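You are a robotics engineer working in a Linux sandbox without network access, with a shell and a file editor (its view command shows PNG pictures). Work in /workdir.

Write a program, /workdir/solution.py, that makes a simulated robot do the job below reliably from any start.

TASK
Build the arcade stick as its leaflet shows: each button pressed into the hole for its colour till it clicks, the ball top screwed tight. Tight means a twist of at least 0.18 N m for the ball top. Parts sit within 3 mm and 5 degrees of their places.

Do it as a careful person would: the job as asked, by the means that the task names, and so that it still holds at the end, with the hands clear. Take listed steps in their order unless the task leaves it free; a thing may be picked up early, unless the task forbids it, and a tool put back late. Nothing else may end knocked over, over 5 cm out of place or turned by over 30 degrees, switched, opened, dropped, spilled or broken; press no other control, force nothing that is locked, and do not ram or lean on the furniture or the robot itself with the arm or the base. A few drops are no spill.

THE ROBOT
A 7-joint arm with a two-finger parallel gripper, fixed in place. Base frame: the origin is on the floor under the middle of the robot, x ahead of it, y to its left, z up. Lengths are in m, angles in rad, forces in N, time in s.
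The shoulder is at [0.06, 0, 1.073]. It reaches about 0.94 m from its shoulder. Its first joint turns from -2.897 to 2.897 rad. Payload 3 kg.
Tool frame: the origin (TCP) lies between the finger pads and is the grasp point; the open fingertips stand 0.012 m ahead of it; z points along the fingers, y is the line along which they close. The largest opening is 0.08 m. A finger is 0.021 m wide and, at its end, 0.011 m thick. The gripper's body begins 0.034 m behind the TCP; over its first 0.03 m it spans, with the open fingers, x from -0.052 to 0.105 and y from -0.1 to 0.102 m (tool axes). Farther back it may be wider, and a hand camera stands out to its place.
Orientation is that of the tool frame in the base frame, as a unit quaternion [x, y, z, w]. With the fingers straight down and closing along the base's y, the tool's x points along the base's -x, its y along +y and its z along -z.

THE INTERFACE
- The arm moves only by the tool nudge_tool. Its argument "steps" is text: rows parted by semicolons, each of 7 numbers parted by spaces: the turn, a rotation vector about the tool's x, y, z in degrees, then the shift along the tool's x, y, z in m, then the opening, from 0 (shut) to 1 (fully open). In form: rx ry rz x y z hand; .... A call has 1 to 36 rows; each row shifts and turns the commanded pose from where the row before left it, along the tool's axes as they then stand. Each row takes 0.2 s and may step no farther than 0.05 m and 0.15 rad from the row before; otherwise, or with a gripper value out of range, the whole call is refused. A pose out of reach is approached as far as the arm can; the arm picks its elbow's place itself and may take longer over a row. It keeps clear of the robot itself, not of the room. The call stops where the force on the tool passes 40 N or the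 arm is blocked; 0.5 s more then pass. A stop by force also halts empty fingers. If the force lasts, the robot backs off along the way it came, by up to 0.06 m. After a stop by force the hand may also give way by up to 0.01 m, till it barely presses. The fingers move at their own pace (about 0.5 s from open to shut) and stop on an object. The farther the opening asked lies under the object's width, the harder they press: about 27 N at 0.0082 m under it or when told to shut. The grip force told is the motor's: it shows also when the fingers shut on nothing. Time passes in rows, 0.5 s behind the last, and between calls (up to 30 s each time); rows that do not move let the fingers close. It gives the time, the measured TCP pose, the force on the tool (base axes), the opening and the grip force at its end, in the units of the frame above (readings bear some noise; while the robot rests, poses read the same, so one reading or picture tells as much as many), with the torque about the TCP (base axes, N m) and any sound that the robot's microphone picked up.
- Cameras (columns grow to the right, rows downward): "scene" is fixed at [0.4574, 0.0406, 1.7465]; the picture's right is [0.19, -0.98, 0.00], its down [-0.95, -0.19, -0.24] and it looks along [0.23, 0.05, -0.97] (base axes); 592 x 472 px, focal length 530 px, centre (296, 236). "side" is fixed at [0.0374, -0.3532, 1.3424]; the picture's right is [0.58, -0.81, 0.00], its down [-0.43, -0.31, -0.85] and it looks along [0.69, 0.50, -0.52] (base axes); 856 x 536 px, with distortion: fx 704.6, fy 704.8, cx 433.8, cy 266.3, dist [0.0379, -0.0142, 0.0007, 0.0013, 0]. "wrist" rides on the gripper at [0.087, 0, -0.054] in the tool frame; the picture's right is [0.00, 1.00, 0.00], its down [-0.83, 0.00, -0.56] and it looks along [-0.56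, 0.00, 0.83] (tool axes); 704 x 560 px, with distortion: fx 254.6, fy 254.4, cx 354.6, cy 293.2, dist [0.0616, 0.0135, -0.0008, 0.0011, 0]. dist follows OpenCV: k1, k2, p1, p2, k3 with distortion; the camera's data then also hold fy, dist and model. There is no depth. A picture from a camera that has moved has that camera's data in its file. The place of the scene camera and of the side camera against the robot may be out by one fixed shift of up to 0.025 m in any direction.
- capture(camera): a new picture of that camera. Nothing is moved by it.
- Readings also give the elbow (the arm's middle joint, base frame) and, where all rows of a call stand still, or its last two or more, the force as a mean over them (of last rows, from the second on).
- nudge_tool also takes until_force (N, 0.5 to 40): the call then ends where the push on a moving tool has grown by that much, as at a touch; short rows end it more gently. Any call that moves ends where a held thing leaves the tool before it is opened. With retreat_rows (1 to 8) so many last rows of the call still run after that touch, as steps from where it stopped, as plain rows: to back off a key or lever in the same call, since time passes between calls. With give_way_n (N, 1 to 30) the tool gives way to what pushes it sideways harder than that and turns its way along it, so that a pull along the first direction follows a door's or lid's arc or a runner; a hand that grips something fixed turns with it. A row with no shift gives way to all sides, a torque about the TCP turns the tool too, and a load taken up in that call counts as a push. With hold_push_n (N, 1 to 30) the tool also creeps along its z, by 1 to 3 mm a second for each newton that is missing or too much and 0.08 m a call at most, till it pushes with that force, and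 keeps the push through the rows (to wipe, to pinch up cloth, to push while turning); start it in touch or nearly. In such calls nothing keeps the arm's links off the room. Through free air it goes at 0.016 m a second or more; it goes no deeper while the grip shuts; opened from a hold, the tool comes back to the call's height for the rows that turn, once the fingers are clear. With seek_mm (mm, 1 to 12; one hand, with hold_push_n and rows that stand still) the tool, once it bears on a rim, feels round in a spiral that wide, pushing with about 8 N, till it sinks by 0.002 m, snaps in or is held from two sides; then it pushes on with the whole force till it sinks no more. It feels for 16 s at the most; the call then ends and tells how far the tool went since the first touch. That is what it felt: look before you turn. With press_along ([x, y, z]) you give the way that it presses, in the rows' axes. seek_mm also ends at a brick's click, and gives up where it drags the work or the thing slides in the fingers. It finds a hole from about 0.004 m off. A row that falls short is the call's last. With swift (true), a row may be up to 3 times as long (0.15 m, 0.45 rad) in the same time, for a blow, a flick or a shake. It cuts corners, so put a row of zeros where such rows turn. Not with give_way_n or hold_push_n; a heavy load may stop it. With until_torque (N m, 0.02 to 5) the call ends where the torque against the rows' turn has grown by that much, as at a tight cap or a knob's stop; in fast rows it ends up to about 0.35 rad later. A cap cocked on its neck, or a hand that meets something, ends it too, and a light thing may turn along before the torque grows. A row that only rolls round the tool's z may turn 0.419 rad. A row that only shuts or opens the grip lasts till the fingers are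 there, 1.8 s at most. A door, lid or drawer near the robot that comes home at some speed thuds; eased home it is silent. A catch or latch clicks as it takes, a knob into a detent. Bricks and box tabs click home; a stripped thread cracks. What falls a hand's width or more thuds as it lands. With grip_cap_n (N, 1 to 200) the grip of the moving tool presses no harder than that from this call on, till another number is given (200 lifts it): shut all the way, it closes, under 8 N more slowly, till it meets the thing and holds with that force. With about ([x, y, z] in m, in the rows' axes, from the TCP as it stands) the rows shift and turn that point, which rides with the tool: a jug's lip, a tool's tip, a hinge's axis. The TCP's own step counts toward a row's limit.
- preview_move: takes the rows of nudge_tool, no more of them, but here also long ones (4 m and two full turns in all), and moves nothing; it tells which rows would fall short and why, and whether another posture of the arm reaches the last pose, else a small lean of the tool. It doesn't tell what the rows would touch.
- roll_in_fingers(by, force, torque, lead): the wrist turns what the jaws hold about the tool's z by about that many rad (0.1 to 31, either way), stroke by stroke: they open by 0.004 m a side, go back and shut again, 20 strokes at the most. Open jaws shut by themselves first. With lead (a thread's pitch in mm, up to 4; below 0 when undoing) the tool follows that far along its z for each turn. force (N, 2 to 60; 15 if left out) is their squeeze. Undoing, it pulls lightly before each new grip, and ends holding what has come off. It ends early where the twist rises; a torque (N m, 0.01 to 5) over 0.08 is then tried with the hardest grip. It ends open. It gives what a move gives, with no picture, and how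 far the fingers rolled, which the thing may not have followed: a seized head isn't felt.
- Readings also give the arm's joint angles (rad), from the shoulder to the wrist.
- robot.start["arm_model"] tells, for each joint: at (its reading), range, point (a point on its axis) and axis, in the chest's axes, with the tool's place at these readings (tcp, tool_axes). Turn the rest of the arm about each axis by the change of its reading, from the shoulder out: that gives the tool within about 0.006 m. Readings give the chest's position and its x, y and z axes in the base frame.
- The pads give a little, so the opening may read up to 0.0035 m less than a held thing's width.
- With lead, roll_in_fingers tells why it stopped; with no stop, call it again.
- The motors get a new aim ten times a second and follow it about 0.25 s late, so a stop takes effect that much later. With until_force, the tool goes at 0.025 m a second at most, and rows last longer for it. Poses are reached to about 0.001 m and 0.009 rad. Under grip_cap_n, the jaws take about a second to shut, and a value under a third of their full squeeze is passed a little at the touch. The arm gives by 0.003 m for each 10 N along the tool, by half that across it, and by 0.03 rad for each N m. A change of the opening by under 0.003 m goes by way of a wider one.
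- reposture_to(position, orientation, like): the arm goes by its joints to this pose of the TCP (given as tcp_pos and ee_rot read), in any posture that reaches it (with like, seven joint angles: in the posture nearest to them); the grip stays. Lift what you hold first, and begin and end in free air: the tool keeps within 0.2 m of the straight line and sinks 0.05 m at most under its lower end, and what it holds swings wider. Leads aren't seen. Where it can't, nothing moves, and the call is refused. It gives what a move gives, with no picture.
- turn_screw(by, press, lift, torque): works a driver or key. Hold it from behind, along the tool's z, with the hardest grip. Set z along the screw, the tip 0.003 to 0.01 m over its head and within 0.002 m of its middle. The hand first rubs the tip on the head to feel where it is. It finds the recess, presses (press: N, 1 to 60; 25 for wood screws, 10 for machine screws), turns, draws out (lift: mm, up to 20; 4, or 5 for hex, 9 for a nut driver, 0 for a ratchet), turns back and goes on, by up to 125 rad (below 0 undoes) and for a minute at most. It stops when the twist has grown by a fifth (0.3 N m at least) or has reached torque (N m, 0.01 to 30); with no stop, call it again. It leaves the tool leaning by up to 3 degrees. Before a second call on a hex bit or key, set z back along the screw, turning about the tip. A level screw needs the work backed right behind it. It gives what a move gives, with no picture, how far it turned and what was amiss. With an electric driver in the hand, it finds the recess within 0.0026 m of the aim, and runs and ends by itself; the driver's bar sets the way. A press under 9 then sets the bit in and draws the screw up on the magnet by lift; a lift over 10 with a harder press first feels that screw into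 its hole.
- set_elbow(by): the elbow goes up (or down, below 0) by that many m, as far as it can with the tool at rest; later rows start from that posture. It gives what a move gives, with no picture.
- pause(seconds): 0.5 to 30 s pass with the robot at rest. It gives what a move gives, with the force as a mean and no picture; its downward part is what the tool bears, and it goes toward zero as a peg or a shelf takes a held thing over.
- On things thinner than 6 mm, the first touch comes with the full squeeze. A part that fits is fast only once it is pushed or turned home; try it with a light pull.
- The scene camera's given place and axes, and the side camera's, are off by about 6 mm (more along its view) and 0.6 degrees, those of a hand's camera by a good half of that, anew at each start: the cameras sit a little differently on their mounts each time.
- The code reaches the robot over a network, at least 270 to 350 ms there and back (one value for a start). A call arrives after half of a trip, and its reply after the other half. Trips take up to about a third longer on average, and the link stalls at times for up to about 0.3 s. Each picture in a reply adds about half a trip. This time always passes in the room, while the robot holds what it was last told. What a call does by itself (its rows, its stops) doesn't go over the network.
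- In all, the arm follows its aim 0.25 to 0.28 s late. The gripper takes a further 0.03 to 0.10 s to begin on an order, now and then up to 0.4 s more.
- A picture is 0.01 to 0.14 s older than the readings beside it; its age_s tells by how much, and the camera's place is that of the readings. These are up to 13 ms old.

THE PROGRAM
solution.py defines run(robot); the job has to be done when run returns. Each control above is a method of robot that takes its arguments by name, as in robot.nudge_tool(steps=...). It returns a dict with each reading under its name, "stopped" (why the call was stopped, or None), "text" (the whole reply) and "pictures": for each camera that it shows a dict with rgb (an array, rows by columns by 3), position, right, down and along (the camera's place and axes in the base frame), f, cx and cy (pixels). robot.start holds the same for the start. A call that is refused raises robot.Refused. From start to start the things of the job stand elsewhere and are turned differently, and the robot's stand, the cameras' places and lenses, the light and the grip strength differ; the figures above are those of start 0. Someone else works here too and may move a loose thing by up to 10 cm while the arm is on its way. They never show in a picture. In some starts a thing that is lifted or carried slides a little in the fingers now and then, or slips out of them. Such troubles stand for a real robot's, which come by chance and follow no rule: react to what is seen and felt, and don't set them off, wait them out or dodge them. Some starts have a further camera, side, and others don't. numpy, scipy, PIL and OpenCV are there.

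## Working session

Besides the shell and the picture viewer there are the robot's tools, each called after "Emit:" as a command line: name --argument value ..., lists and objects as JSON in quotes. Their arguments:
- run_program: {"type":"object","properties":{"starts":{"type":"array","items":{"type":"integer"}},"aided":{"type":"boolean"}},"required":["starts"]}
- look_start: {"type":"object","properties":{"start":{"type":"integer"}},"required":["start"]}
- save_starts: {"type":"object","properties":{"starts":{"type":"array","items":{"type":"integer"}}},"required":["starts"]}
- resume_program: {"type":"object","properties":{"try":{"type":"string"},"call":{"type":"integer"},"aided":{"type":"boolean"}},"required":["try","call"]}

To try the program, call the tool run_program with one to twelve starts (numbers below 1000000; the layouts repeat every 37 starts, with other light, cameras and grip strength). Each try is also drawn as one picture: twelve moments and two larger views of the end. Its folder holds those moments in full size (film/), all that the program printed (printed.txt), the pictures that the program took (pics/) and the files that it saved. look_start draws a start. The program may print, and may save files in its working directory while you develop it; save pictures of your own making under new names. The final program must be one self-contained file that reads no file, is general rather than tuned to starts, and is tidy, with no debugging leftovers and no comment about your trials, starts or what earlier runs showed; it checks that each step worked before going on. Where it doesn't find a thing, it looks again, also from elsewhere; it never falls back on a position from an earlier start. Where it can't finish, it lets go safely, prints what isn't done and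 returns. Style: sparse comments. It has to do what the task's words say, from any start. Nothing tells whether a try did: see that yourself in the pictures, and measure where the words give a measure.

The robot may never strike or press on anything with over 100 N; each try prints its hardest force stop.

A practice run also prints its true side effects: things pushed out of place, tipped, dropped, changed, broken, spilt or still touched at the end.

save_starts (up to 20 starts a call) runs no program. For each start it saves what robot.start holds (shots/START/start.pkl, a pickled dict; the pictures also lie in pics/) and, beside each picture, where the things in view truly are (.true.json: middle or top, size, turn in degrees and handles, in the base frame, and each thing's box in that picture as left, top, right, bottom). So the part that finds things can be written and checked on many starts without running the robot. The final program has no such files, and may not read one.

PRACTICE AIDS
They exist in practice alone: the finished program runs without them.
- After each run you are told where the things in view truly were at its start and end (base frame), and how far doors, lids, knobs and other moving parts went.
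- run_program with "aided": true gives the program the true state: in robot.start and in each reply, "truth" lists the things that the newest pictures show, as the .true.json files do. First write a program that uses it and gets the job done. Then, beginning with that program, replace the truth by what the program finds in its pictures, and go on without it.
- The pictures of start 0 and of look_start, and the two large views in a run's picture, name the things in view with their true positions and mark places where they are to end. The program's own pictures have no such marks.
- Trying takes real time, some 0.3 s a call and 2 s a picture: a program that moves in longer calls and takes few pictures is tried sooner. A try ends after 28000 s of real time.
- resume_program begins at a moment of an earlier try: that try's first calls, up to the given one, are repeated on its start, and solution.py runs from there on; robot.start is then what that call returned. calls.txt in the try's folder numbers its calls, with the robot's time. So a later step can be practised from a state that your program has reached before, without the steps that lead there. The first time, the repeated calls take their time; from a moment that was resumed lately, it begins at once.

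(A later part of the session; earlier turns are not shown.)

```bash
cd /workdir && ls && cat build.py && cat src/a_see.py
```

```text
__pycache__
ba.py
build.py
cal.pkl
m1.py
m2.py
m3.py
m4.py
m5.py
m6.py
m7.py
m8.py
mont.py
ortho.py
pics
runs
shots
show.py
solution.py
src
start0
t1.py
t2.py
t3.py
t4.py
t5.py
tr.py
v
xlib.py
import sys
parts=['a_see','b_arm','c_job']+sys.argv[1:]
open('solution.py','w').write(''.join(open(f'src/{p}.py').read() for p in parts))
"""Assembles the arcade stick: nine buttons, then the shaft sleeve, the dust washer and the ball top.

All is measured with the wrist camera, which is first calibrated on the case's panel.
A tool pose is (x, y, z, yaw, pitch); the fingers always close along a level line.
"""
import copy
from dataclasses import dataclass, field

import cv2
import numpy as np
from scipy.ndimage import map_coordinates
from scipy.spatial.transform import Rotation

MM = 0.001
UP = np.array([0.0, 0.0, 1.0])
USUAL_DESK_HEIGHT = 0.74

# The case, in its own frame: x runs from the stick to the buttons, z up from the panel.
CASE_HALF = np.array([143, 98]) * MM
PANEL_HALF = np.array([141.8, 96.7]) * MM
CASE_HEIGHT = 54 * MM
HOLES = np.array([(-32, 66, 0), (2, 6, 0), (35.5, 20, 0), (71.5, 20, 0), (107.5, 14, 0),
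                  (-5, -33, 0), (28.5, -19, 0), (64.5, -19, 0), (100.5, -25, 0)]) * MM
HOLE_RADII = np.array([12] + [15] * 8) * MM
STRIPES = np.array([(-130, 98, -62.4, -68.7), (-130, 54, -72.2, -78.5), (-130, 12, -82, -88.3)]) * MM
SHAFT = np.array([-84.5, -8, 0]) * MM
SHAFT_HEIGHT = 37 * MM
BUTTON_DEPTH = 18 * MM
STAND_HALF = np.array([100, 27.5]) * MM
STAND_HEIGHT, PEG_HEIGHT, PEG_PITCH, WASHER_REST = 11 * MM, 27 * MM, 65 * MM, 22 * MM

# The leaflet's order: start button, far row, near row, each row from the stick's side.
BUTTON_PLAN = ("start", "teal", "orange", "purple", "yellow", "purple", "yellow", "teal", "orange")

# Chroma is (a, b) = (log R/G, log B/G) against the panel's white. A colour is where all its i*a + j*b > k.
WOOD = np.array([0.20, -0.23])
COLOURS = {"teal": [(-0.75, -0.66, 0.13), (-1, 0, -0.04)],
           "purple": [(0.75, 0.66, 0.20), (-0.3, 1, 0.02)],
           "red": [(1, 0, 0.55), (0.45, 1, 0), (0.2, -1, 0)],
           "orange": [(0.65, -0.76, 0.60), (-0.55, -1, 0), (1, 0.49, 0)],
           "yellow": [(0, -1, 0.56), (-1, -0.38, 0), (1, 0, -0.05)]}


class Shape:
    """A turned part, given as (height, radius) rings in mm from its underside up."""

    def __init__(self, colour, rings, grip_height):
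        rings = np.array(rings) * MM
        self.colour, self.grip_height = colour, grip_height * MM
        self.height, self.radius = rings.max(0)
        self.points = np.concatenate([np.c_[r * circle(36), np.full(36, h - self.height / 2)] for h, r in rings])

    def at(self, centre, axis=UP):
        mirror = axis + UP * np.copysign(1, axis[2])
        return centre + self.points @ (2 * np.outer(mirror, mirror) / (mirror @ mirror) - np.eye(3)) * np.sign(mirror[2])


@dataclass(eq=False)
class Part:
    kind: str
    centre: np.ndarray
    axis: np.ndarray = field(default_factory=UP.copy)
    match: float = 0.0

    @property
    def shape(self):
        return SHAPES[self.kind]

    @property
    def points(self):
        return self.shape.at(self.centre, self.axis)


def unit(v):
    return v / np.linalg.norm(v, axis=-1, keepdims=True)


def distance(a, b):
    return float(np.linalg.norm(a[:2] - b[:2]))


def wrap(angle):
    return (angle + np.pi) % (2 * np.pi) - np.pi


def circle(n):
    angles = np.arange(n) * 2 * np.pi / n
    return np.c_[np.cos(angles), np.sin(angles)]


def about_z(angle):
    c, s = np.cos(angle), np.sin(angle)
    return np.array([[c, -s, 0], [s, c, 0], [0, 0, 1]])


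def lattice(*ticks):
    return np.stack(np.meshgrid(*ticks, indexing="ij"), -1).reshape(-1, len(ticks))


def to_world(frame, points):
    """A frame is (x, y, z, yaw)."""
    return frame[:3] + points @ about_z(frame[3]).T


def to_local(frame, points):
    return (points - frame[:3]) @ about_z(frame[3])


def box_distance(points, half):
    d = np.abs(points[..., :2]) - half
    return np.linalg.norm(np.maximum(d, 0), axis=-1) + np.minimum(d.max(-1), 0)


def prism(beside, above):
    """The distance to an upright solid from those to its side and to its top."""
    return np.where((beside > 0) & (above > 0), np.hypot(beside, above), np.maximum(beside, above))


def disc(radius):
    size = 2 * int(round(radius)) + 1
    return cv2.getStructuringElement(cv2.MORPH_ELLIPSE, (size, size))


def depth_inside(mask):
    return cv2.distanceTransform(mask.astype(np.uint8), cv2.DIST_L2, 5)


def opened(mask, radius):
    return cv2.morphologyEx(mask.astype(np.uint8), cv2.MORPH_OPEN, disc(radius)) > 0


def filled(mask, area):
    """The mask with its gaps of less than that area filled in."""
    return ~large_patches(~mask, min(area, np.count_nonzero(~mask) / 2))


def large_patches(mask, area):
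    _, labels, stats, _ = cv2.connectedComponentsWithStats(mask.astype(np.uint8))
    return mask.astype(bool) & (stats[labels, cv2.CC_STAT_AREA] >= area)


BUTTON_RINGS = [(0, 14.3), (18, 14.7), (18, 16.5), (21, 16.5), (25.5, 12.3), (26, 8)]
BALL_RINGS = [(15.5 + 17.5 * np.sin(a), 17.5 * np.cos(a)) for a in np.radians(np.linspace(-62.3, 90, 17))]
SHAPES = {colour: Shape(colour, BUTTON_RINGS, 26.5) for colour in ("teal", "orange", "purple", "yellow")}
SHAPES.update(start=Shape("black", [(h, r - 3) for h, r in BUTTON_RINGS], 26.5),
              sleeve=Shape("black", [(0, 7), (28, 7)], 25),
              washer=Shape("grey", [(0, 20), (2, 20)], 7),
              ball=Shape("red", BALL_RINGS, 18.5))


def finger_points(gap):
    """Surface points of both fingers in the tool frame."""
    x, y, z = lattice([-1, 0, 1], [0, 0.5, 1], np.linspace(12, -34, 7) * MM).T
    back = (12 * MM - z) / (46 * MM)
    finger = np.c_[x * 10.5 * MM, gap / 2 + y * (11 + 15 * back) * MM, z]
    return np.stack([finger, finger * [1, -1, 1]])


def panel_edges():
    """Points on the panel's visible edges, their normals towards the white, and the hole of each (or -1)."""
    pieces = [(hole[:2] + r * circle(24), circle(24), i) for i, (hole, r) in enumerate(zip(HOLES, HOLE_RADII))]

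    def line(a, b, normal, inset):
        length = distance(np.array(a), np.array(b))
        t = np.linspace(inset, length - inset, max(2, int(length / (7 * MM))))[:, None] / length
        pieces.append((a + t * np.subtract(b, a), np.tile(normal, (len(t), 1)), -1))

    x, y = PANEL_HALF
    for s in (-1, 1):
        line((-x, s * y), (x, s * y), (0, -s), 16 * MM)
        line((s * x, -y), (s * x, y), (-s, 0), 16 * MM)
    for left, right, top, bottom in STRIPES:
        line((left, top), (right, top), (0, 1), 8 * MM)
        line((left, bottom), (right, bottom), (0, -1), 10 * MM)
    points, normals = (np.concatenate([np.pad(p[k], ((0, 0), (0, 1))) for p in pieces]) for k in (0, 1))
    return points, normals, np.concatenate([np.full(len(p[0]), p[2]) for p in pieces])


EDGE_POINTS, EDGE_NORMALS, EDGE_HOLES = panel_edges()
CASE_CORNERS = lattice(CASE_HALF[0] * np.array([-1, 1]), CASE_HALF[1] * np.array([-1, 1]), [-CASE_HEIGHT, 0])


class View:
    """A wrist picture with its camera model and the pixels that the hand covers."""

    def __init__(self, picture, tool_position, tool_axes, gap):
        u, _, vt = np.linalg.svd(np.c_[picture["right"], picture["down"], picture["along"]])
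        self.given = np.array(picture["position"], float), u @ vt
        self.focal = np.array([picture["f"], picture.get("fy", picture["f"])])
        self.middle = np.array([picture["cx"], picture["cy"]])
        self.dist = np.array(picture.get("dist", np.zeros(5)), float)
        self.tool_position, self.tool_axes, self.gap = tool_position, tool_axes, gap
        rgb = picture["rgb"].astype(np.float32)
        self.whiteness = cv2.GaussianBlur(rgb.min(2), (0, 0), 0.5)
        self.rgb = cv2.GaussianBlur(rgb, (0, 0), 0.8)

    def aim(self, correction):
        position, axes = self.given
        self.position = position + axes @ correction[:3]
        self.axes = axes @ Rotation.from_rotvec(correction[3:]).as_matrix()

    def prepare(self, correction, white):
        self.aim(correction)
        balanced = self.rgb * (white.mean() / white).astype(np.float32)
        logs = np.log(balanced + 6)
        self.chroma = logs[..., [0, 2]] - logs[..., [1]]
        self.light = balanced.max(2)
        self.warmth = balanced[..., 0] - balanced[..., 2]
        self.neutral = np.linalg.norm(self.chroma, axis=2) < 0.13
        self.wood = np.linalg.norm(self.chroma - 1.25 * WOOD, axis=2) < 0.17
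        self.level = np.percentile(self.light[self.wood], 70) if self.wood.mean() > 0.02 else np.median(self.light)
        self.wood &= self.light > 0.25 * self.level
        self.hand = self.cover(self.from_tool(finger_points(self.gap)), 3)
        self.hand[int(self.project(self.from_tool([0.022, 0, -0.034]))[1]):] = True
        self.hidden = self.hand

    def from_tool(self, points):
        return self.tool_position + np.asarray(points) @ self.tool_axes.T

    def project(self, points):
        local = (points - self.position) @ self.axes
        xy = np.clip(local[..., :2] / np.maximum(local[..., 2:], 1e-4), -3, 3)
        x, y, r = xy[..., 0], xy[..., 1], (xy ** 2).sum(-1)
        k1, k2, p1, p2, k3 = self.dist
        gain = 1 + np.minimum(r, 4) * (k1 + np.minimum(r, 4) * (k2 + np.minimum(r, 4) * k3))
        bent = np.stack([x * gain + 2 * p1 * x * y + p2 * (r + 2 * x * x),
                         y * gain + 2 * p2 * x * y + p1 * (r + 2 * y * y)], -1)
        return bent * self.focal + self.middle

    def ray(self, pixel):
        normalised = ((np.asarray(pixel, float) - self.middle) / self.focal).reshape(1, 1, 2)
        return unit(self.axes @ np.append(cv2.undistortPoints(normalised, np.eye(3), self.dist).ravel(), 1))

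    def on_plane(self, pixel, z):
        ray = self.ray(pixel)
        return self.position + ray * (z - self.position[2]) / min(ray[2], -1e-3)

    def scale(self, point):
        """Pixels to the metre at a point."""
        return self.focal[0] / max((point - self.position) @ self.axes[:, 2], 0.01)

    def cover(self, solids, grow=0):
        """The pixels that convex solids, given by points, take up."""
        mask = np.zeros(self.light.shape, np.uint8)
        for points in solids:
            hull = cv2.convexHull(np.round(self.project(points) * 8).astype(np.int32))
            cv2.fillConvexPoly(mask, hull, 1, shift=3)
        return depth_inside(mask == 0) <= grow if grow else mask > 0

    def sample(self, image, points, outside=0.0):
        """An image's values where points (rows x columns x 3) are seen."""
        uv = self.project(points).astype(np.float32)
        return cv2.remap(image.astype(np.float32), uv[..., 0], uv[..., 1], cv2.INTER_LINEAR, borderValue=outside)

    def around(self, points, margin):
        """The piece of this view that shows the points."""
        pixels, size = self.project(points), np.array(self.light.shape[::-1])
        low = np.clip(pixels.min(0) - margin, 0, size - 2).astype(int)
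        high = np.clip(pixels.max(0) + margin, low + 2, size).astype(int)
        piece = copy.copy(self)
        piece.middle = self.middle - low
        for name, image in vars(self).items():
            if getattr(image, "shape", ())[:2] == self.light.shape:
                setattr(piece, name, image[low[1]:high[1], low[0]:high[0]])
        return piece

    def mask(self, colour):
        light, hidden = self.light / self.level, self.hidden
        if colour in COLOURS:
            return np.all([self.chroma @ (i, j) > k for i, j, k in COLOURS[colour]], 0) & (light > 0.13) & ~hidden
        cold = self.warmth < 0.095 * self.level if colour == "black" else self.chroma @ unit(WOOD) < 0.17
        coloured = opened(self.mask("teal") | self.mask("purple"), 2)
        return cold & (light < 0.62) & (depth_inside(~coloured) > 3) & ~hidden


class Grid:
    """A square raster on a level plane."""

    def __init__(self, centre, z, half, step):
        ticks = np.arange(-half, half + step / 2, step)
        self.step, self.corner = step, np.array(centre[:2]) - half
        self.points = lattice(centre[0] + ticks, centre[1] + ticks, [z]).reshape(len(ticks), len(ticks), 3)

    def read(self, image, points):
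        index = np.moveaxis((points[..., :2] - self.corner) / self.step, -1, 0)
        return map_coordinates(image, index, order=1, mode="nearest")

    def distance_to(self, mask):
        return np.minimum(depth_inside(~mask) - depth_inside(mask), 1000) * self.step

    def search(self, image, pattern, half, turns):
        """The frame in which pattern(local points) agrees best with an image, and the agreement."""
        offsets = Grid((0, 0), 0, np.ceil(half / self.step) * self.step, self.step).points
        margin = len(offsets) // 2
        padded = np.pad(image.astype(np.float32), margin)

        def attempt(yaw):
            scores = cv2.matchTemplate(padded, pattern(offsets @ about_z(yaw)).astype(np.float32), cv2.TM_CCORR)
            return float(scores.max()), np.append(self.points[np.unravel_index(scores.argmax(), scores.shape)], yaw)

        _, frame = max(map(attempt, turns), key=lambda found: found[0])
        score, frame = max(map(attempt, frame[3] + np.radians(np.arange(-4, 5))), key=lambda found: found[0])
        return frame, score


def contrast(inside, outside):
    return inside / inside.sum() - outside / outside.sum()


def panel_pattern(points):
    x, y = points[..., 0], points[..., 1]
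    marks = (np.linalg.norm(points[..., None, :] - HOLES, axis=-1) < HOLE_RADII).any(-1)
    for left, right, top, bottom in STRIPES:
        marks |= (x > left) & (x < right) & (y < top + MM) & (y > bottom - MM)
    edge = box_distance(points, PANEL_HALF)
    return contrast((edge < 0) & ~marks, 2.0 * marks + ((edge > 0) & (edge < 10 * MM)))


def stand_pattern(points):
    edge = box_distance(points, STAND_HALF)
    return contrast(edge < 0, (edge > 2 * MM) & (edge < 14 * MM))


def trace_edges(view, case, chosen, reach):
    """Where the chosen panel edges are in a picture, searching reach metres to both sides."""
    start = view.project(to_world(case, EDGE_POINTS[chosen]))
    span = view.project(to_world(case, EDGE_POINTS[chosen] + reach * EDGE_NORMALS[chosen])) - start
    tangent = view.project(to_world(case, EDGE_POINTS[chosen] + MM * np.cross(UP, EDGE_NORMALS[chosen]))) - start
    normal = unit(tangent[:, ::-1] * [1, -1])
    normal *= np.sign((normal * span).sum(1))[:, None]
    t = np.linspace(-1, 1, 41) * np.maximum((normal * span).sum(1), 2.0)[:, None]
    dark, bright = (map_coordinates(view.whiteness, (start[:, None] + (t + d)[..., None] * normal[:, None]).T[::-1],
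                                    order=1, mode="nearest").T for d in (-0.8, 0.8))
    rise = (bright - dark) / (bright.max(1, keepdims=True) + 10)
    peak = (rise * (1 - 0.3 * np.linspace(-1, 1, 41) ** 2)).argmax(1)[:, None]
    top, place = np.take_along_axis(rise, peak, 1), np.take_along_axis(t, peak, 1)
< truncated lines 371-456 >
...   shaft = to_world(self.case, SHAFT + lattice([-0.005, 0.005], [-0.005, 0.005], [0, SHAFT_HEIGHT]))
        return [to_world(self.case, CASE_CORNERS), shaft] + [part.points for part in self.fitted_parts()]

    def visible_edges(self, view, case, hidden):
        fitted = [SHAPES[kind].at(to_world(case, local)) for kind, local in self.placed.values()]
        blocked = cv2.dilate((hidden | view.cover(fitted)).astype(np.uint8), disc(3))
        blocked[:6] = blocked[:, :6] = blocked[:, -6:] = 1
        clear = view.sample(blocked, to_world(case, EDGE_POINTS)[None], 1.0)[0] == 0
        return np.flatnonzero(clear & ~np.isin(EDGE_HOLES, list(self.placed)))

    def fit_case(self, view, case, hidden, free=(0, 1, 3)):
        """Refines a frame of the case; also gives the share of its edges that agree, and the traced edges."""
        case, free = case.copy(), list(free)
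        for reach in (6 * MM, 4 * MM, 2.5 * MM, 1.5 * MM):
            chosen = self.visible_edges(view, case, hidden)
            crosswise = np.abs(EDGE_NORMALS[:, 0]) > 0.7
            if min(crosswise[chosen].sum(), (~crosswise[chosen]).sum()) < 10:
                return case, 0.0, None
            traced = trace_edges(view, case, chosen, reach)
            if len(traced[0]) < 15:
                return case, 0.0, None
            case += solve(lambda x: edge_errors(view, case + x @ np.eye(4)[free], traced, self.edge_bias),
                          np.zeros(len(free))) @ np.eye(4)[free]
        agreeing = traced[0][np.abs(edge_errors(view, case, traced, self.edge_bias)) < 1.2]
        return case, min(group[agreeing].sum() / group[chosen].sum() for group in (crosswise, ~crosswise)), traced

    def search_case(self, view, hidden, free=(0, 1, 3)):
        z = self.desk + CASE_HEIGHT
        height = view.position[2] - z
        grid = Grid(view.position + view.axes[:, 2] * min(height, 0.3), z, min(0.25 + height, 0.6), 4 * MM)
        white = view.neutral & (view.light > 0.35 * np.percentile(view.light, 90))
        image = view.sample((2.0 * white - 1) * ~hidden, grid.points)
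        frame, _ = grid.search(image, panel_pattern, 0.19, np.radians(np.arange(0, 360, 6)))
        return self.fit_case(view, frame, hidden, free)

    def locate_case(self, view, held=None):
        hidden = view.hand | view.cover([held.points] if held else [], 4)
        case, share, _ = self.fit_case(view, self.case, hidden)
        if share < 0.8:
            case, share, _ = max((case, share, None), self.search_case(view, hidden), key=lambda found: found[1])
        if share > 0.6:
            self.case = case
        return share > 0.6

    def take_white(self, view):
        points = lattice(np.linspace(-0.12, 0.12, 25), np.linspace(-0.05, 0.08, 14), [0])
        colours = view.sample(view.rgb, to_world(self.case, points)[None])[0]
        colours = colours[(colours.min(1) > 0.6 * np.median(colours)) & (colours.max(1) < 245)]
        if len(colours) > 20:
            self.white = np.median(colours / colours.mean(1, keepdims=True), 0)

    def calibrate(self, views, traced):
        """Fits the camera's mount, the case and the desk's height to several views of the panel."""
        def errors(x):
            for view in views:
                view.aim(x[4:10])
            pixels = [edge_errors(view, x[:4], edges, x[10] / MM) for view, edges in zip(views, traced)]
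            return np.concatenate(pixels + [x[4:7] / 0.01, x[7:10] / 0.02])

        x = solve(errors, np.r_[self.case, self.correction, 0.0], 8.0)
        for _ in range(2):
            x = solve(errors, x)
            errors(x)
            traced = [trace_edges(v, x[:4], self.visible_edges(v, x[:4], v.hand), 2 * MM) for v in views]
        worst = max(np.median(np.abs(edge_errors(v, x[:4], e, x[10] / MM))) for v, e in zip(views, traced))
        if worst < 0.6:
            self.case, self.correction, self.edge_bias = x[:4], x[4:10], x[10] / MM
            self.desk = x[2] - CASE_HEIGHT
        return worst < 0.6

    def floor_under(self, point, kind):
        """The height at which a part of this kind rests at this place."""
        if box_distance(to_local(self.case, point), PANEL_HALF) < 0:
            return self.case[2]
        if self.stand is not None and box_distance(to_local(self.stand, point), STAND_HALF) < 0:
            on_peg = kind == "washer" and distance(point, self.stand) < 20 * MM
            return self.desk + (WASHER_REST if on_peg else STAND_HEIGHT)
        return self.desk

    def hide_known(self, view, held=None):
        """Marks the pixels in which no loose part can be made out."""
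        holes = [to_world(self.case, hole + np.pad(r * circle(24), ((0, 0), (0, 1))))
                 for hole, r in zip(HOLES, HOLE_RADII)]
        panel = to_world(self.case, CASE_CORNERS[1::2] * [0.96, 0.94, 0])
        sides = view.cover(self.case_solids()[:1], 1) & ~view.cover([panel])
        known = [part.points for part in self.fitted_parts() + ([held] if held else [])]
        view.hidden = view.hand | sides | view.cover(holes + known, 2)

    def detect(self, view):
        """The loose parts that a picture shows."""
        found, highlight = [], (20 * MM * view.focal[0] / (view.position[2] - self.desk)) ** 2
        for colour in [*COLOURS, "black", "grey"]:
            depth = depth_inside(filled(view.mask(colour), highlight))
            for _ in range(40):
                _, radius, _, pixel = cv2.minMaxLoc(depth)
                if radius < 1.9:
                    break
                cv2.circle(depth, pixel, int(1.8 * radius + 2), 0, -1)
                found += [self.identify(view, kind, pixel, radius) for kind in SHAPES if SHAPES[kind].colour == colour]
        kept = []
        for part in sorted(filter(None, found), key=lambda p: -p.match):
            if all(distance(part.centre, other.centre) > 18 * MM for other in kept):
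                kept.append(part)
        return kept

    def identify(self, view, kind, pixel, radius):
        """The part of this kind that a blob is, if it has the size and shape and stands free."""
        shape = SHAPES[kind]
        spot = view.on_plane(pixel, self.case[2] + shape.height / 2)
        if box_distance(to_local(self.case, spot), PANEL_HALF) > 0:
            spot = view.on_plane(pixel, self.desk + 18 * MM)
        spot = view.on_plane(pixel, self.floor_under(spot, kind) + shape.height / 2)
        pixels = view.scale(spot)
        if not 0.45 < (radius + 0.5) / pixels / shape.radius < 1.45 or distance(spot, view.position) > 0.55:
            return None
        if kind != "washer" and self.floor_under(spot, "washer") > self.floor_under(spot, kind):
            return None
        piece = view.around(shape.at(spot), 14 * MM * pixels + 5)
        ring = piece.cover([shape.at(spot)], 12 * MM * pixels + 2) & ~piece.hidden
        ring &= ~piece.cover([shape.at(spot)], 4 * MM * pixels + 1)
        ground = piece.wood | (np.linalg.norm(piece.chroma, axis=2) > 0.45) | piece.cover(self.case_solids()[:1])
        if not ring.any() or ground[ring].mean() < 0.4 or not self.in_open(view, spot):
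            return None
        part = self.fit_resting([view], Part(kind, spot))
        return part if part.match > (0.5 if part.axis[2] > 0.9 else 0.72) and self.shown(view, part) > 0.7 else None

    def shown(self, view, part):
        """The share of a part's place that a picture shows."""
        piece = view.around(part.points, 2)
        inside = piece.cover([part.points]) & ~piece.hidden
        if part.centre[2] < self.case[2]:
            inside &= ~piece.cover(self.case_solids())
        return inside.sum() / max(cv2.contourArea(cv2.convexHull(view.project(part.points).astype(np.float32))), 1)

    def fit_resting(self, views, part):
        """Fits a part that rests on something: standing, or else lying if that agrees better."""
        shape, floor = part.shape, self.floor_under(part.centre, part.kind)
        best = outline_fit(views, part, lambda x: (np.append(x, floor + shape.height / 2), UP), part.centre[:2])
        if best.match < 0.8 and part.kind == "sleeve":
            def lying(x):
                return np.append(x[:2], floor + shape.radius), about_z(x[2] * 50)[:, 0]

            for turn in np.radians([0, 60, 120]) / 50:
                other = outline_fit(views, part, lying, np.append(part.centre[:2], turn))
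                if other.match > best.match + 0.06 * (best.axis[2] > 0.5):
                    best = other
        return best

    def in_open(self, view, point):
        """Whether a point is over the desk, with no clutter between it and the camera."""
        if self.grid is None:
            return True
        sight = point + np.linspace(0, 1, 40)[:, None] * (view.position - point)
        return self.grid.read(self.off_desk, point[None])[0] < -10 * MM and np.min(self.clutter_gaps(sight)) > 9 * MM

    def locate_stand(self, view):
        grid = Grid(self.case, self.desk + STAND_HEIGHT, 0.55, 3 * MM)
        usable = view.wood & ~view.hand & ~view.cover(self.case_solids(), 4)
        tint = np.clip((-view.chroma[..., 1] - 0.5 * view.chroma[..., 0] - 0.13) / 0.13, 0, 1)
        image = view.sample((2 * tint - 1) * usable, grid.points)
        frame, score = grid.search(image, stand_pattern, 0.12, np.radians(np.arange(0, 180, 6)))
        before = -1 if self.stand is None else (image * stand_pattern(to_local(self.stand, grid.points))).sum()
        if score > max(0.7, before + 0.1):
            self.stand = frame

    def update(self, view, held=None):
        """Takes in a picture; tells whether the case could be measured in it."""
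        case_seen = self.locate_case(view, held)
        self.locate_stand(view)
        self.hide_known(view, held)
        found = self.detect(view)
        for old in self.loose:
            new = next((p for p in found if distance(p.centre, old.centre) < 15 * MM), None)
            if new is None and not self.is_gone(view, old):
                found.append(old)
            elif new is not None and new.match < min(0.7, old.match):
                found[found.index(new)] = old
        self.loose = found
        return case_seen

    def is_gone(self, view, part):
        if self.shown(view, part) < 0.7 or view.scale(part.centre) * part.shape.radius < 4:
            return False
        piece = view.around(part.points, 2)
        return piece.mask(part.shape.colour)[piece.cover([part.points])].mean() < 0.15

    def map_desk(self, views, shoulder):
        """Finds the desk's edges and sorts what else stands on it by how high it may be."""
        grid = Grid(self.case, self.desk, 0.72, 4 * MM)
        wood, bare, seen, pale, tinted = np.zeros((5, *grid.points.shape[:2]))
        for view in views:
            sight = view.sample(~(view.hand | view.cover(self.case_solids(), 2)), grid.points) > 0.9
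            glare = (np.linalg.norm(view.chroma - 0.6 * WOOD, axis=2) < 0.08) & (view.light > view.level)
            wood += sight * view.sample(view.wood, grid.points)
            bare += sight * view.sample(view.wood | glare, grid.points)
            pale += sight * view.sample(view.neutral & (view.light > 0.4 * view.level), grid.points)
            tinted += sight * view.sample(~view.neutral & ~view.wood, grid.points)
            seen += sight
        top = large_patches(opened(wood > 0.6, 3), 0.01 / grid.step ** 2)
        rim = grid.points[top & (depth_inside(top) < 1.5) & (depth_inside(seen > 0) > 3)][:, :2]
        if len(rim) < 100:
            return False
        reach = rim @ circle(1440).T
        along = circle(1440)[np.exp((reach - reach.max(0)) / (3 * MM)).sum(0).argmax()]
        normals = np.array([along, -along, along[::-1] * [1, -1], along[::-1] * [-1, 1]])
        limits = (grid.points[top][:, :2] @ normals.T).max(0)
        closed = np.arange(4) != np.argmax(normals @ shoulder[:2] - limits)
        self.walls = normals[closed], limits[closed] + 4 * MM  # a wall may stand at any edge but the front
        self.off_desk = (grid.points[..., :2] @ normals.T - limits).max(-1)

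        other = (self.off_desk < -12 * MM) & (seen > 0) & (bare < 0.6)
        other &= box_distance(to_local(self.case, grid.points), CASE_HALF) > 12 * MM
        for part in self.loose:
            other &= np.linalg.norm(grid.points[..., :2] - part.centre[:2], axis=-1) > part.shape.radius + 18 * MM
        mat, sheet = (grid.distance_to(large_patches(opened(other & (votes > 0.6 * seen), 1), 0.012 / grid.step ** 2))
                      for votes in (tinted, pale))
        sheet = filled(sheet < 12 * MM, np.inf) & other & (mat > 0.08)
        mat = grid.distance_to(filled(mat < 8 * MM, np.inf)) + 8 * MM
        self.to_mat, self.to_sheet = mat, grid.distance_to(filled(sheet, np.inf))
        self.to_tall = grid.distance_to(opened(other & (mat > 0) & (self.to_sheet > 0), 2))
        self.grid = grid
        return True

    def clutter_gaps(self, points):
        """Distances from points to the mat, to tall clutter and to the leaning leaflets."""
        height = points[..., 2] - self.desk
        mat, tall, sheet = (self.grid.read(image, points) for image in (self.to_mat, self.to_tall, self.to_sheet))
        return [prism(mat, height - 0.04), prism(tall, height - 0.135),
                np.maximum(0.55 * height + 0.83 * sheet, height - 0.28)]

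    def room_gaps(self, points):
        """Distances from points to the walls and the clutter."""
        if self.grid is None:
            return [np.ones(points.shape[:-1])]
        normals, limits = self.walls
        return [(limits - points[..., :2] @ normals.T).min(-1), *self.clutter_gaps(points)]

    def gaps(self, points, but=None):
        """The least distance from each set of points to each kind of obstacle, less a margin for error."""
        def post(base, radius, top):
            return prism(np.linalg.norm(points[..., :2] - base[:2], axis=-1) - radius, z - top)

        def parts(some):
            return np.min([np.ones(z.shape)] + [post(p.centre, np.linalg.norm((p.points - p.centre)[:, :2], axis=1).max(),
                                                     p.points[:, 2].max()) for p in some if p is not but], 0)

        z, panel = points[..., 2], self.case[2]
        gaps = [gap - 5 * MM for gap in self.room_gaps(points)]
        gaps += [z - self.desk - MM, parts(self.loose) - 1.5 * MM, parts(self.fitted_parts()) - MM,
                 prism(box_distance(to_local(self.case, points), CASE_HALF + 2 * MM), z - panel - 2 * MM),
                 post(to_world(self.case, SHAFT), 6 * MM, panel + SHAFT_HEIGHT + 2 * MM)]
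        if self.stand is not None:
            board = prism(box_distance(to_local(self.stand, points), STAND_HALF + 2 * MM), z - self.desk - STAND_HEIGHT)
            pegs = [post(to_world(self.stand, np.array([k * PEG_PITCH, 0, 0])), 9 * MM, self.desk + PEG_HEIGHT)
                    for k in (-1, 0, 1)]
            gaps.append(np.min([board, *pegs], 0) - MM)
        return np.stack([gap.min(-1) for gap in gaps], -1)
```

```bash
cd /workdir && cat src/b_arm.py && cat src/dbg.py
```

```text
def tool_axes(poses):
    """Rotation matrices of poses; a pitch above zero lifts the camera's side of the hand."""
    yaw, pitch = poses[..., 3], poses[..., 4:]
    ahead = np.stack([np.cos(yaw), np.sin(yaw), np.zeros_like(yaw)], -1)
    return np.stack([np.sin(pitch) * UP - np.cos(pitch) * ahead, np.cross(UP, ahead),
                     -np.cos(pitch) * UP - np.sin(pitch) * ahead], -1)


def raised(pose, by):
    return pose + by * np.eye(5)[2]


def at_height(poses, z):
    poses = np.array(poses, float)
    poses[..., 2] = z
    return poses


def hand_points(gap):
    """Surface points of the fingers, the palm, the camera on its stalk and the box opposite."""
    across = np.linspace(-102, 102, 19)
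    pieces = [lattice([-22, -11, 0, 11, 22], across, [-34]), lattice([-32, 32], across[::2], [-65, -100]),
              lattice([-53, -35], [-24, -8, 8, 24], [-47, -85]), lattice([45, 60], [0], [-65]),
              lattice([72, 88, 105], [-16, 0, 16], [-48, -78])]
    return np.concatenate([np.concatenate(pieces) * MM, *finger_points(gap)])


class Arm:
    """Moves the tool, and foresees how the joints will follow it."""

    def __init__(self, robot):
        self.robot, self.heard, self.mounts = robot, "", []
        start, model = robot.start, robot.start["arm_model"]
        chest, axes = np.array(start["chest position"]), np.array(start["chest axes"])
        self.rest, self.limits = np.array(model["at"]), np.array(model["range"])
        self.pivots, self.pivot_axes = chest + model["point"] @ axes, unit(model["axis"] @ axes)
        self.rest_tool = chest + model["tcp"] @ axes, (model["tool_axes"] @ axes).T
        self.shoulder = self.pivots[0]
        self.read(start)
        self.gap = self.width

    def read(self, reply):
        self.position, self.axes = np.array(reply["tcp_pos"]), Rotation.from_quat(reply["ee_rot"]).as_matrix()
        self.joints, self.width = np.array(reply["joint angles"]), reply["grip_width"]
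        self.force = np.array(reply["ft_force"])
        self.heard += "".join(line for line in reply["text"].splitlines() if line.startswith("heard"))
        return reply["stopped"]

    def bearing(self, poses):
        return np.arctan2(poses[..., 1] - self.shoulder[1], poses[..., 0] - self.shoulder[0])

    def unwound(self, poses):
        """The poses with the yaws at which the wrist's last joint reaches them."""
        poses = np.array(poses, float)
        middle = self.bearing(poses) - self.limits[6].mean()
        poses[..., 3] = middle + wrap(poses[..., 3] - middle)
        return poses

    @property
    def pose(self):
        yaw, middle = np.arctan2(-self.axes[0, 1], self.axes[1, 1]), self.bearing(self.position) - self.joints[6]
        return np.r_[self.position, middle + wrap(yaw - middle), np.arcsin(self.axes[2, 0])]

    def capture(self):
        """A wrist picture. The camera's place is read more finely than the tool's, so it renews that too."""
        picture = self.robot.capture(camera="wrist")["pictures"]["wrist"]
        view = View(picture, self.position, self.axes, self.width)
        position, axes = view.given
        self.mounts.append(axes.T @ np.c_[self.axes, self.position - position])
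        mount = np.mean(self.mounts, 0)
        self.axes = view.tool_axes = Rotation.from_matrix(axes @ mount[:, :3]).as_matrix()
        self.position = view.tool_position = position + axes @ mount[:, 3]
        return view

    def follow(self, poses, **options):
        """Takes one row to each pose; gives the reason if it was stopped."""
        for first in range(0, len(poses), 34):
            position, axes, rows = self.position, self.axes, []
            for pose in poses[first:first + 34]:
                turned = tool_axes(pose)
                turn = Rotation.from_matrix(axes.T @ turned).as_rotvec(degrees=True)
                rows.append([*turn, *(pose[:3] - position) @ axes])
                position, axes = pose[:3], turned
            stopped = self.nudge(rows + [[0] * 6] * 2, **options)
            if stopped:
                return stopped
        return None

    def nudge(self, rows, **options):
        steps = ";".join(" ".join(f"{value:.6f}" for value in (*row, min(self.gap / 0.08, 1))) for row in rows)
        return self.read(self.robot.nudge_tool(steps=steps, **options))

    def move(self, *waypoints, step=0.03, **options):
        poses, last = [], self.pose
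        for goal in waypoints:
            change = goal - last
            rows = max(np.linalg.norm(change[:3]) / step, np.linalg.norm(change[3:]) / 0.11)
            if rows > 0.02 or goal is waypoints[-1]:
                poses += list(np.linspace(last, goal, int(np.ceil(rows)) + 1 + (rows == 0))[1:])
                last = goal
        return self.follow(poses, **options)

    def grip(self, gap):
        self.gap = gap
        self.nudge([[0] * 6] * 2)

    def chain(self, joints):
        """The pivots, their axes and the tool's place for each row of joint angles."""
        turn, shift, pivots, axes = np.tile(np.eye(3), (len(joints), 1, 1)), np.zeros((len(joints), 3)), [], []
        for pivot, axis, angles in zip(self.pivots, self.pivot_axes, (joints - self.rest).T):
            pivots.append(turn @ pivot + shift)
            axes.append(turn @ axis)
            turn = turn @ Rotation.from_rotvec(angles[:, None] * axis).as_matrix()
            shift = pivots[-1] - turn @ pivot
        return np.stack(pivots, 1), np.stack(axes, 1), turn @ self.rest_tool[0] + shift, turn @ self.rest_tool[1]

    def foresee(self, paths):
        """For each path of poses: whether the joints can follow it, and the balls that hold the wrist on the way."""
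        joints, able, balls = np.tile(self.joints, (len(paths), 1)), np.ones(len(paths), bool), []
        allowed = np.minimum(self.limits[:, 0] + 0.06, self.joints), np.maximum(self.limits[:, 1] - 0.06, self.joints)
        for poses in paths.transpose(1, 0, 2):
            for _ in range(3):
                pivots, axes, position, turn = self.chain(joints)
                error = np.c_[poses[:, :3] - position,
                              Rotation.from_matrix(tool_axes(poses) @ turn.transpose(0, 2, 1)).as_rotvec()]
                rates = np.concatenate([np.cross(axes, position[:, None] - pivots), axes], 2)
                pull = np.linalg.solve(rates.transpose(0, 2, 1) @ rates + 1e-5 * np.eye(6), error[..., None])
                joints = joints + np.clip((rates @ pull)[..., 0], -0.5, 0.5)
            able &= (np.abs(error).max(1) < 2 * MM) & ((joints >= allowed[0]) & (joints <= allowed[1])).all(1)
            wrist, forearm, side = pivots[:, 4], axes[:, 4], axes[:, 5]
            balls.append([wrist, wrist + 0.075 * side, wrist + 0.075 * side - 0.09 * forearm, wrist - 0.18 * forearm]
                         + [position - back * turn[..., 2] for back in (0.135, 0.18, 0.225)])
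        return able, np.transpose(balls, (2, 0, 1, 3)), joints

    def is_twisted(self):
        return abs(self.joints[2]) > 0.8

    def untwist(self):
        """Brings the elbow back over the line from the shoulder to the wrist."""
        bearing = self.bearing(self.position)
        upright = [bearing, -0.2, 0, self.joints[3], 0, 1.1, bearing - self.pose[3]]
        self.read(self.robot.reposture_to(position=self.position.tolist(), like=[float(q) for q in upright],
                                          orientation=Rotation.from_matrix(self.axes).as_quat().tolist()))


# ---- practice-only tracing
import pickle, time, traceback, sys
np.set_printoptions(suppress=True, precision=1, linewidth=200)
LOG = open('log.txt', 'w'); SHOTS = []
def say(*a): print(*a, file=LOG, flush=True)
class Spy:
    def __init__(s, robot): s.r = robot; s.start = robot.start; s.Refused = robot.Refused; s.truth = None; s.n = 0; s.t = 0
    def __getattr__(s, name):
        f = getattr(s.r, name)
        def call(**k):
            r = f(**k); s.n += 1
            if name == 'capture': s.truth = r.get('truth'); s.pic = r['pictures']['wrist']; return r
            if 'tcp_pos' not in r: return r
            s.t = r['time']
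            skip = ('time','tcp_pos','ee_rot','ft_force','moment','grip_width','grip_force','joint angles','elbow','joints allow','chest')
            extra = [l for l in r['text'].split('\n') if not l.startswith(skip)]
            fr = sys._getframe(1); who = []
            while fr: who.append(fr.f_code.co_name); fr = fr.f_back
            who = [w for w in who if w in vars(Builder) and w != 'attempt'][:3]
            say(s.n, name[:5], '<'.join(who), 't%.0f' % s.t, 'rows', k.get('steps','').count(';')+1, np.array(r['tcp_pos'])*1000, 'F', r['ft_force'], 'w%.1f' % (r['grip_width']*1000), 'q', np.array(r['joint angles']), extra or '', r['stopped'] or '')
            return r
        return call
_look, _observe, _plan, _run = Builder.look, Builder.observe, Builder.plan, run
NAME = {'start':'small','sleeve':'shaft','washer':'dust','ball':'ball'}
def terr(b, p):
    T = [a for a in b.robot.truth or [] if a['name'].startswith(NAME.get(p.kind, 'arcade b'))]
    if not T: return ''
    a = min(T, key=lambda a: np.linalg.norm(p.centre - a['centre'])); return 'err%s tilt%d' % ((p.centre - a['centre'])*1000, a['tilt'])
def look(b):
    v = _look(b); sc = b.scene; fr = sys._getframe(1); who = []
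    while fr: who.append(fr.f_code.co_name); fr = fr.f_back
    who = [w for w in who if w in vars(Builder) and w not in ('attempt', 'observe')][:2]
    pic = dict(b.robot.pic); pic['rgb'] = cv2.imencode('.png', pic['rgb'])[1]
    SHOTS.append(dict(pic=pic, p=v.tool_position, R=v.tool_axes, w=v.gap, truth=b.robot.truth, n=b.robot.n, who=who, held=b.held and (b.held.kind, b.held.centre, b.held.axis),
        state=dict(correction=sc.correction, edge_bias=sc.edge_bias, white=sc.white, desk=sc.desk, case=sc.case, stand=sc.stand, placed=dict(sc.placed))))
    say(b.robot.n, 'LOOK #%d' % (len(SHOTS)-1), who, 'cpu%.0f' % time.process_time(), ('held ' + b.held.kind + ' ' + terr(b, b.carried())) if b.held else '')
    return v
def observe(b):
    v = _observe(b); sc = b.scene
    T = [a for a in b.robot.truth or [] if 'case' in a['name']]
    near = min(sc.loose, key=lambda p: distance(p.centre, b.arm.position), default=None)
    say('    case', v.case_seen, sc.case[:3]*1000, (sc.case[:2]-T[0]['centre'][:2])*1000 if T else '', 'loose', ' '.join(p.kind[:2]+'%d' % (p.match*100)+('L' if p.axis[2] < .9 else '') for p in sc.loose),
        ('| near %s %s %s' % (near.kind, near.centre*1000, terr(b, near))) if near and distance(near.centre, b.arm.position) < .03 else '')
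    return v
def plan(b, goals, costs, gap, *a, **k):
    try: i, route = _plan(b, goals, costs, gap, *a, **k)
    except Setback:
        say('    NO PLAN', goals[0], b.gaps(goals, gap, *a, **k).max(0)*1000); raise
    g = route[-1]; say('    plan', g[:3]*1000, 'spin %.0f pitch %.0f' % (np.degrees(g[3]-b.arm.bearing(g)), np.degrees(g[4])), 'legs', len(route), 'gaps', np.minimum(b.gaps(g[None], gap, *a, **k)[0]*1000, 99).astype(int))
    return i, route
Builder.look, Builder.observe, Builder.plan = look, observe, plan
_init = Builder.__init__
def init(b, robot):
    global B; B = b; _init(b, robot)
Builder.__init__ = init
def run(robot):
    spy = Spy(robot)
    try: _run(spy)
    except Exception: print(traceback.format_exc()[-600:]); say(traceback.format_exc())
    finally:
        print('calls', spy.n, 'pics', len(SHOTS), 'simt', spy.t, 'cpu', round(time.process_time()))
        sc = B.scene
        pickle.dump(SHOTS, open('shots.pkl', 'wb'))
        if sc.grid: pickle.dump({k: getattr(sc, k) for k in ('to_mat','to_tall','to_sheet','off_desk','walls')} | dict(corner=sc.grid.corner), open('map.pkl', 'wb'))
```

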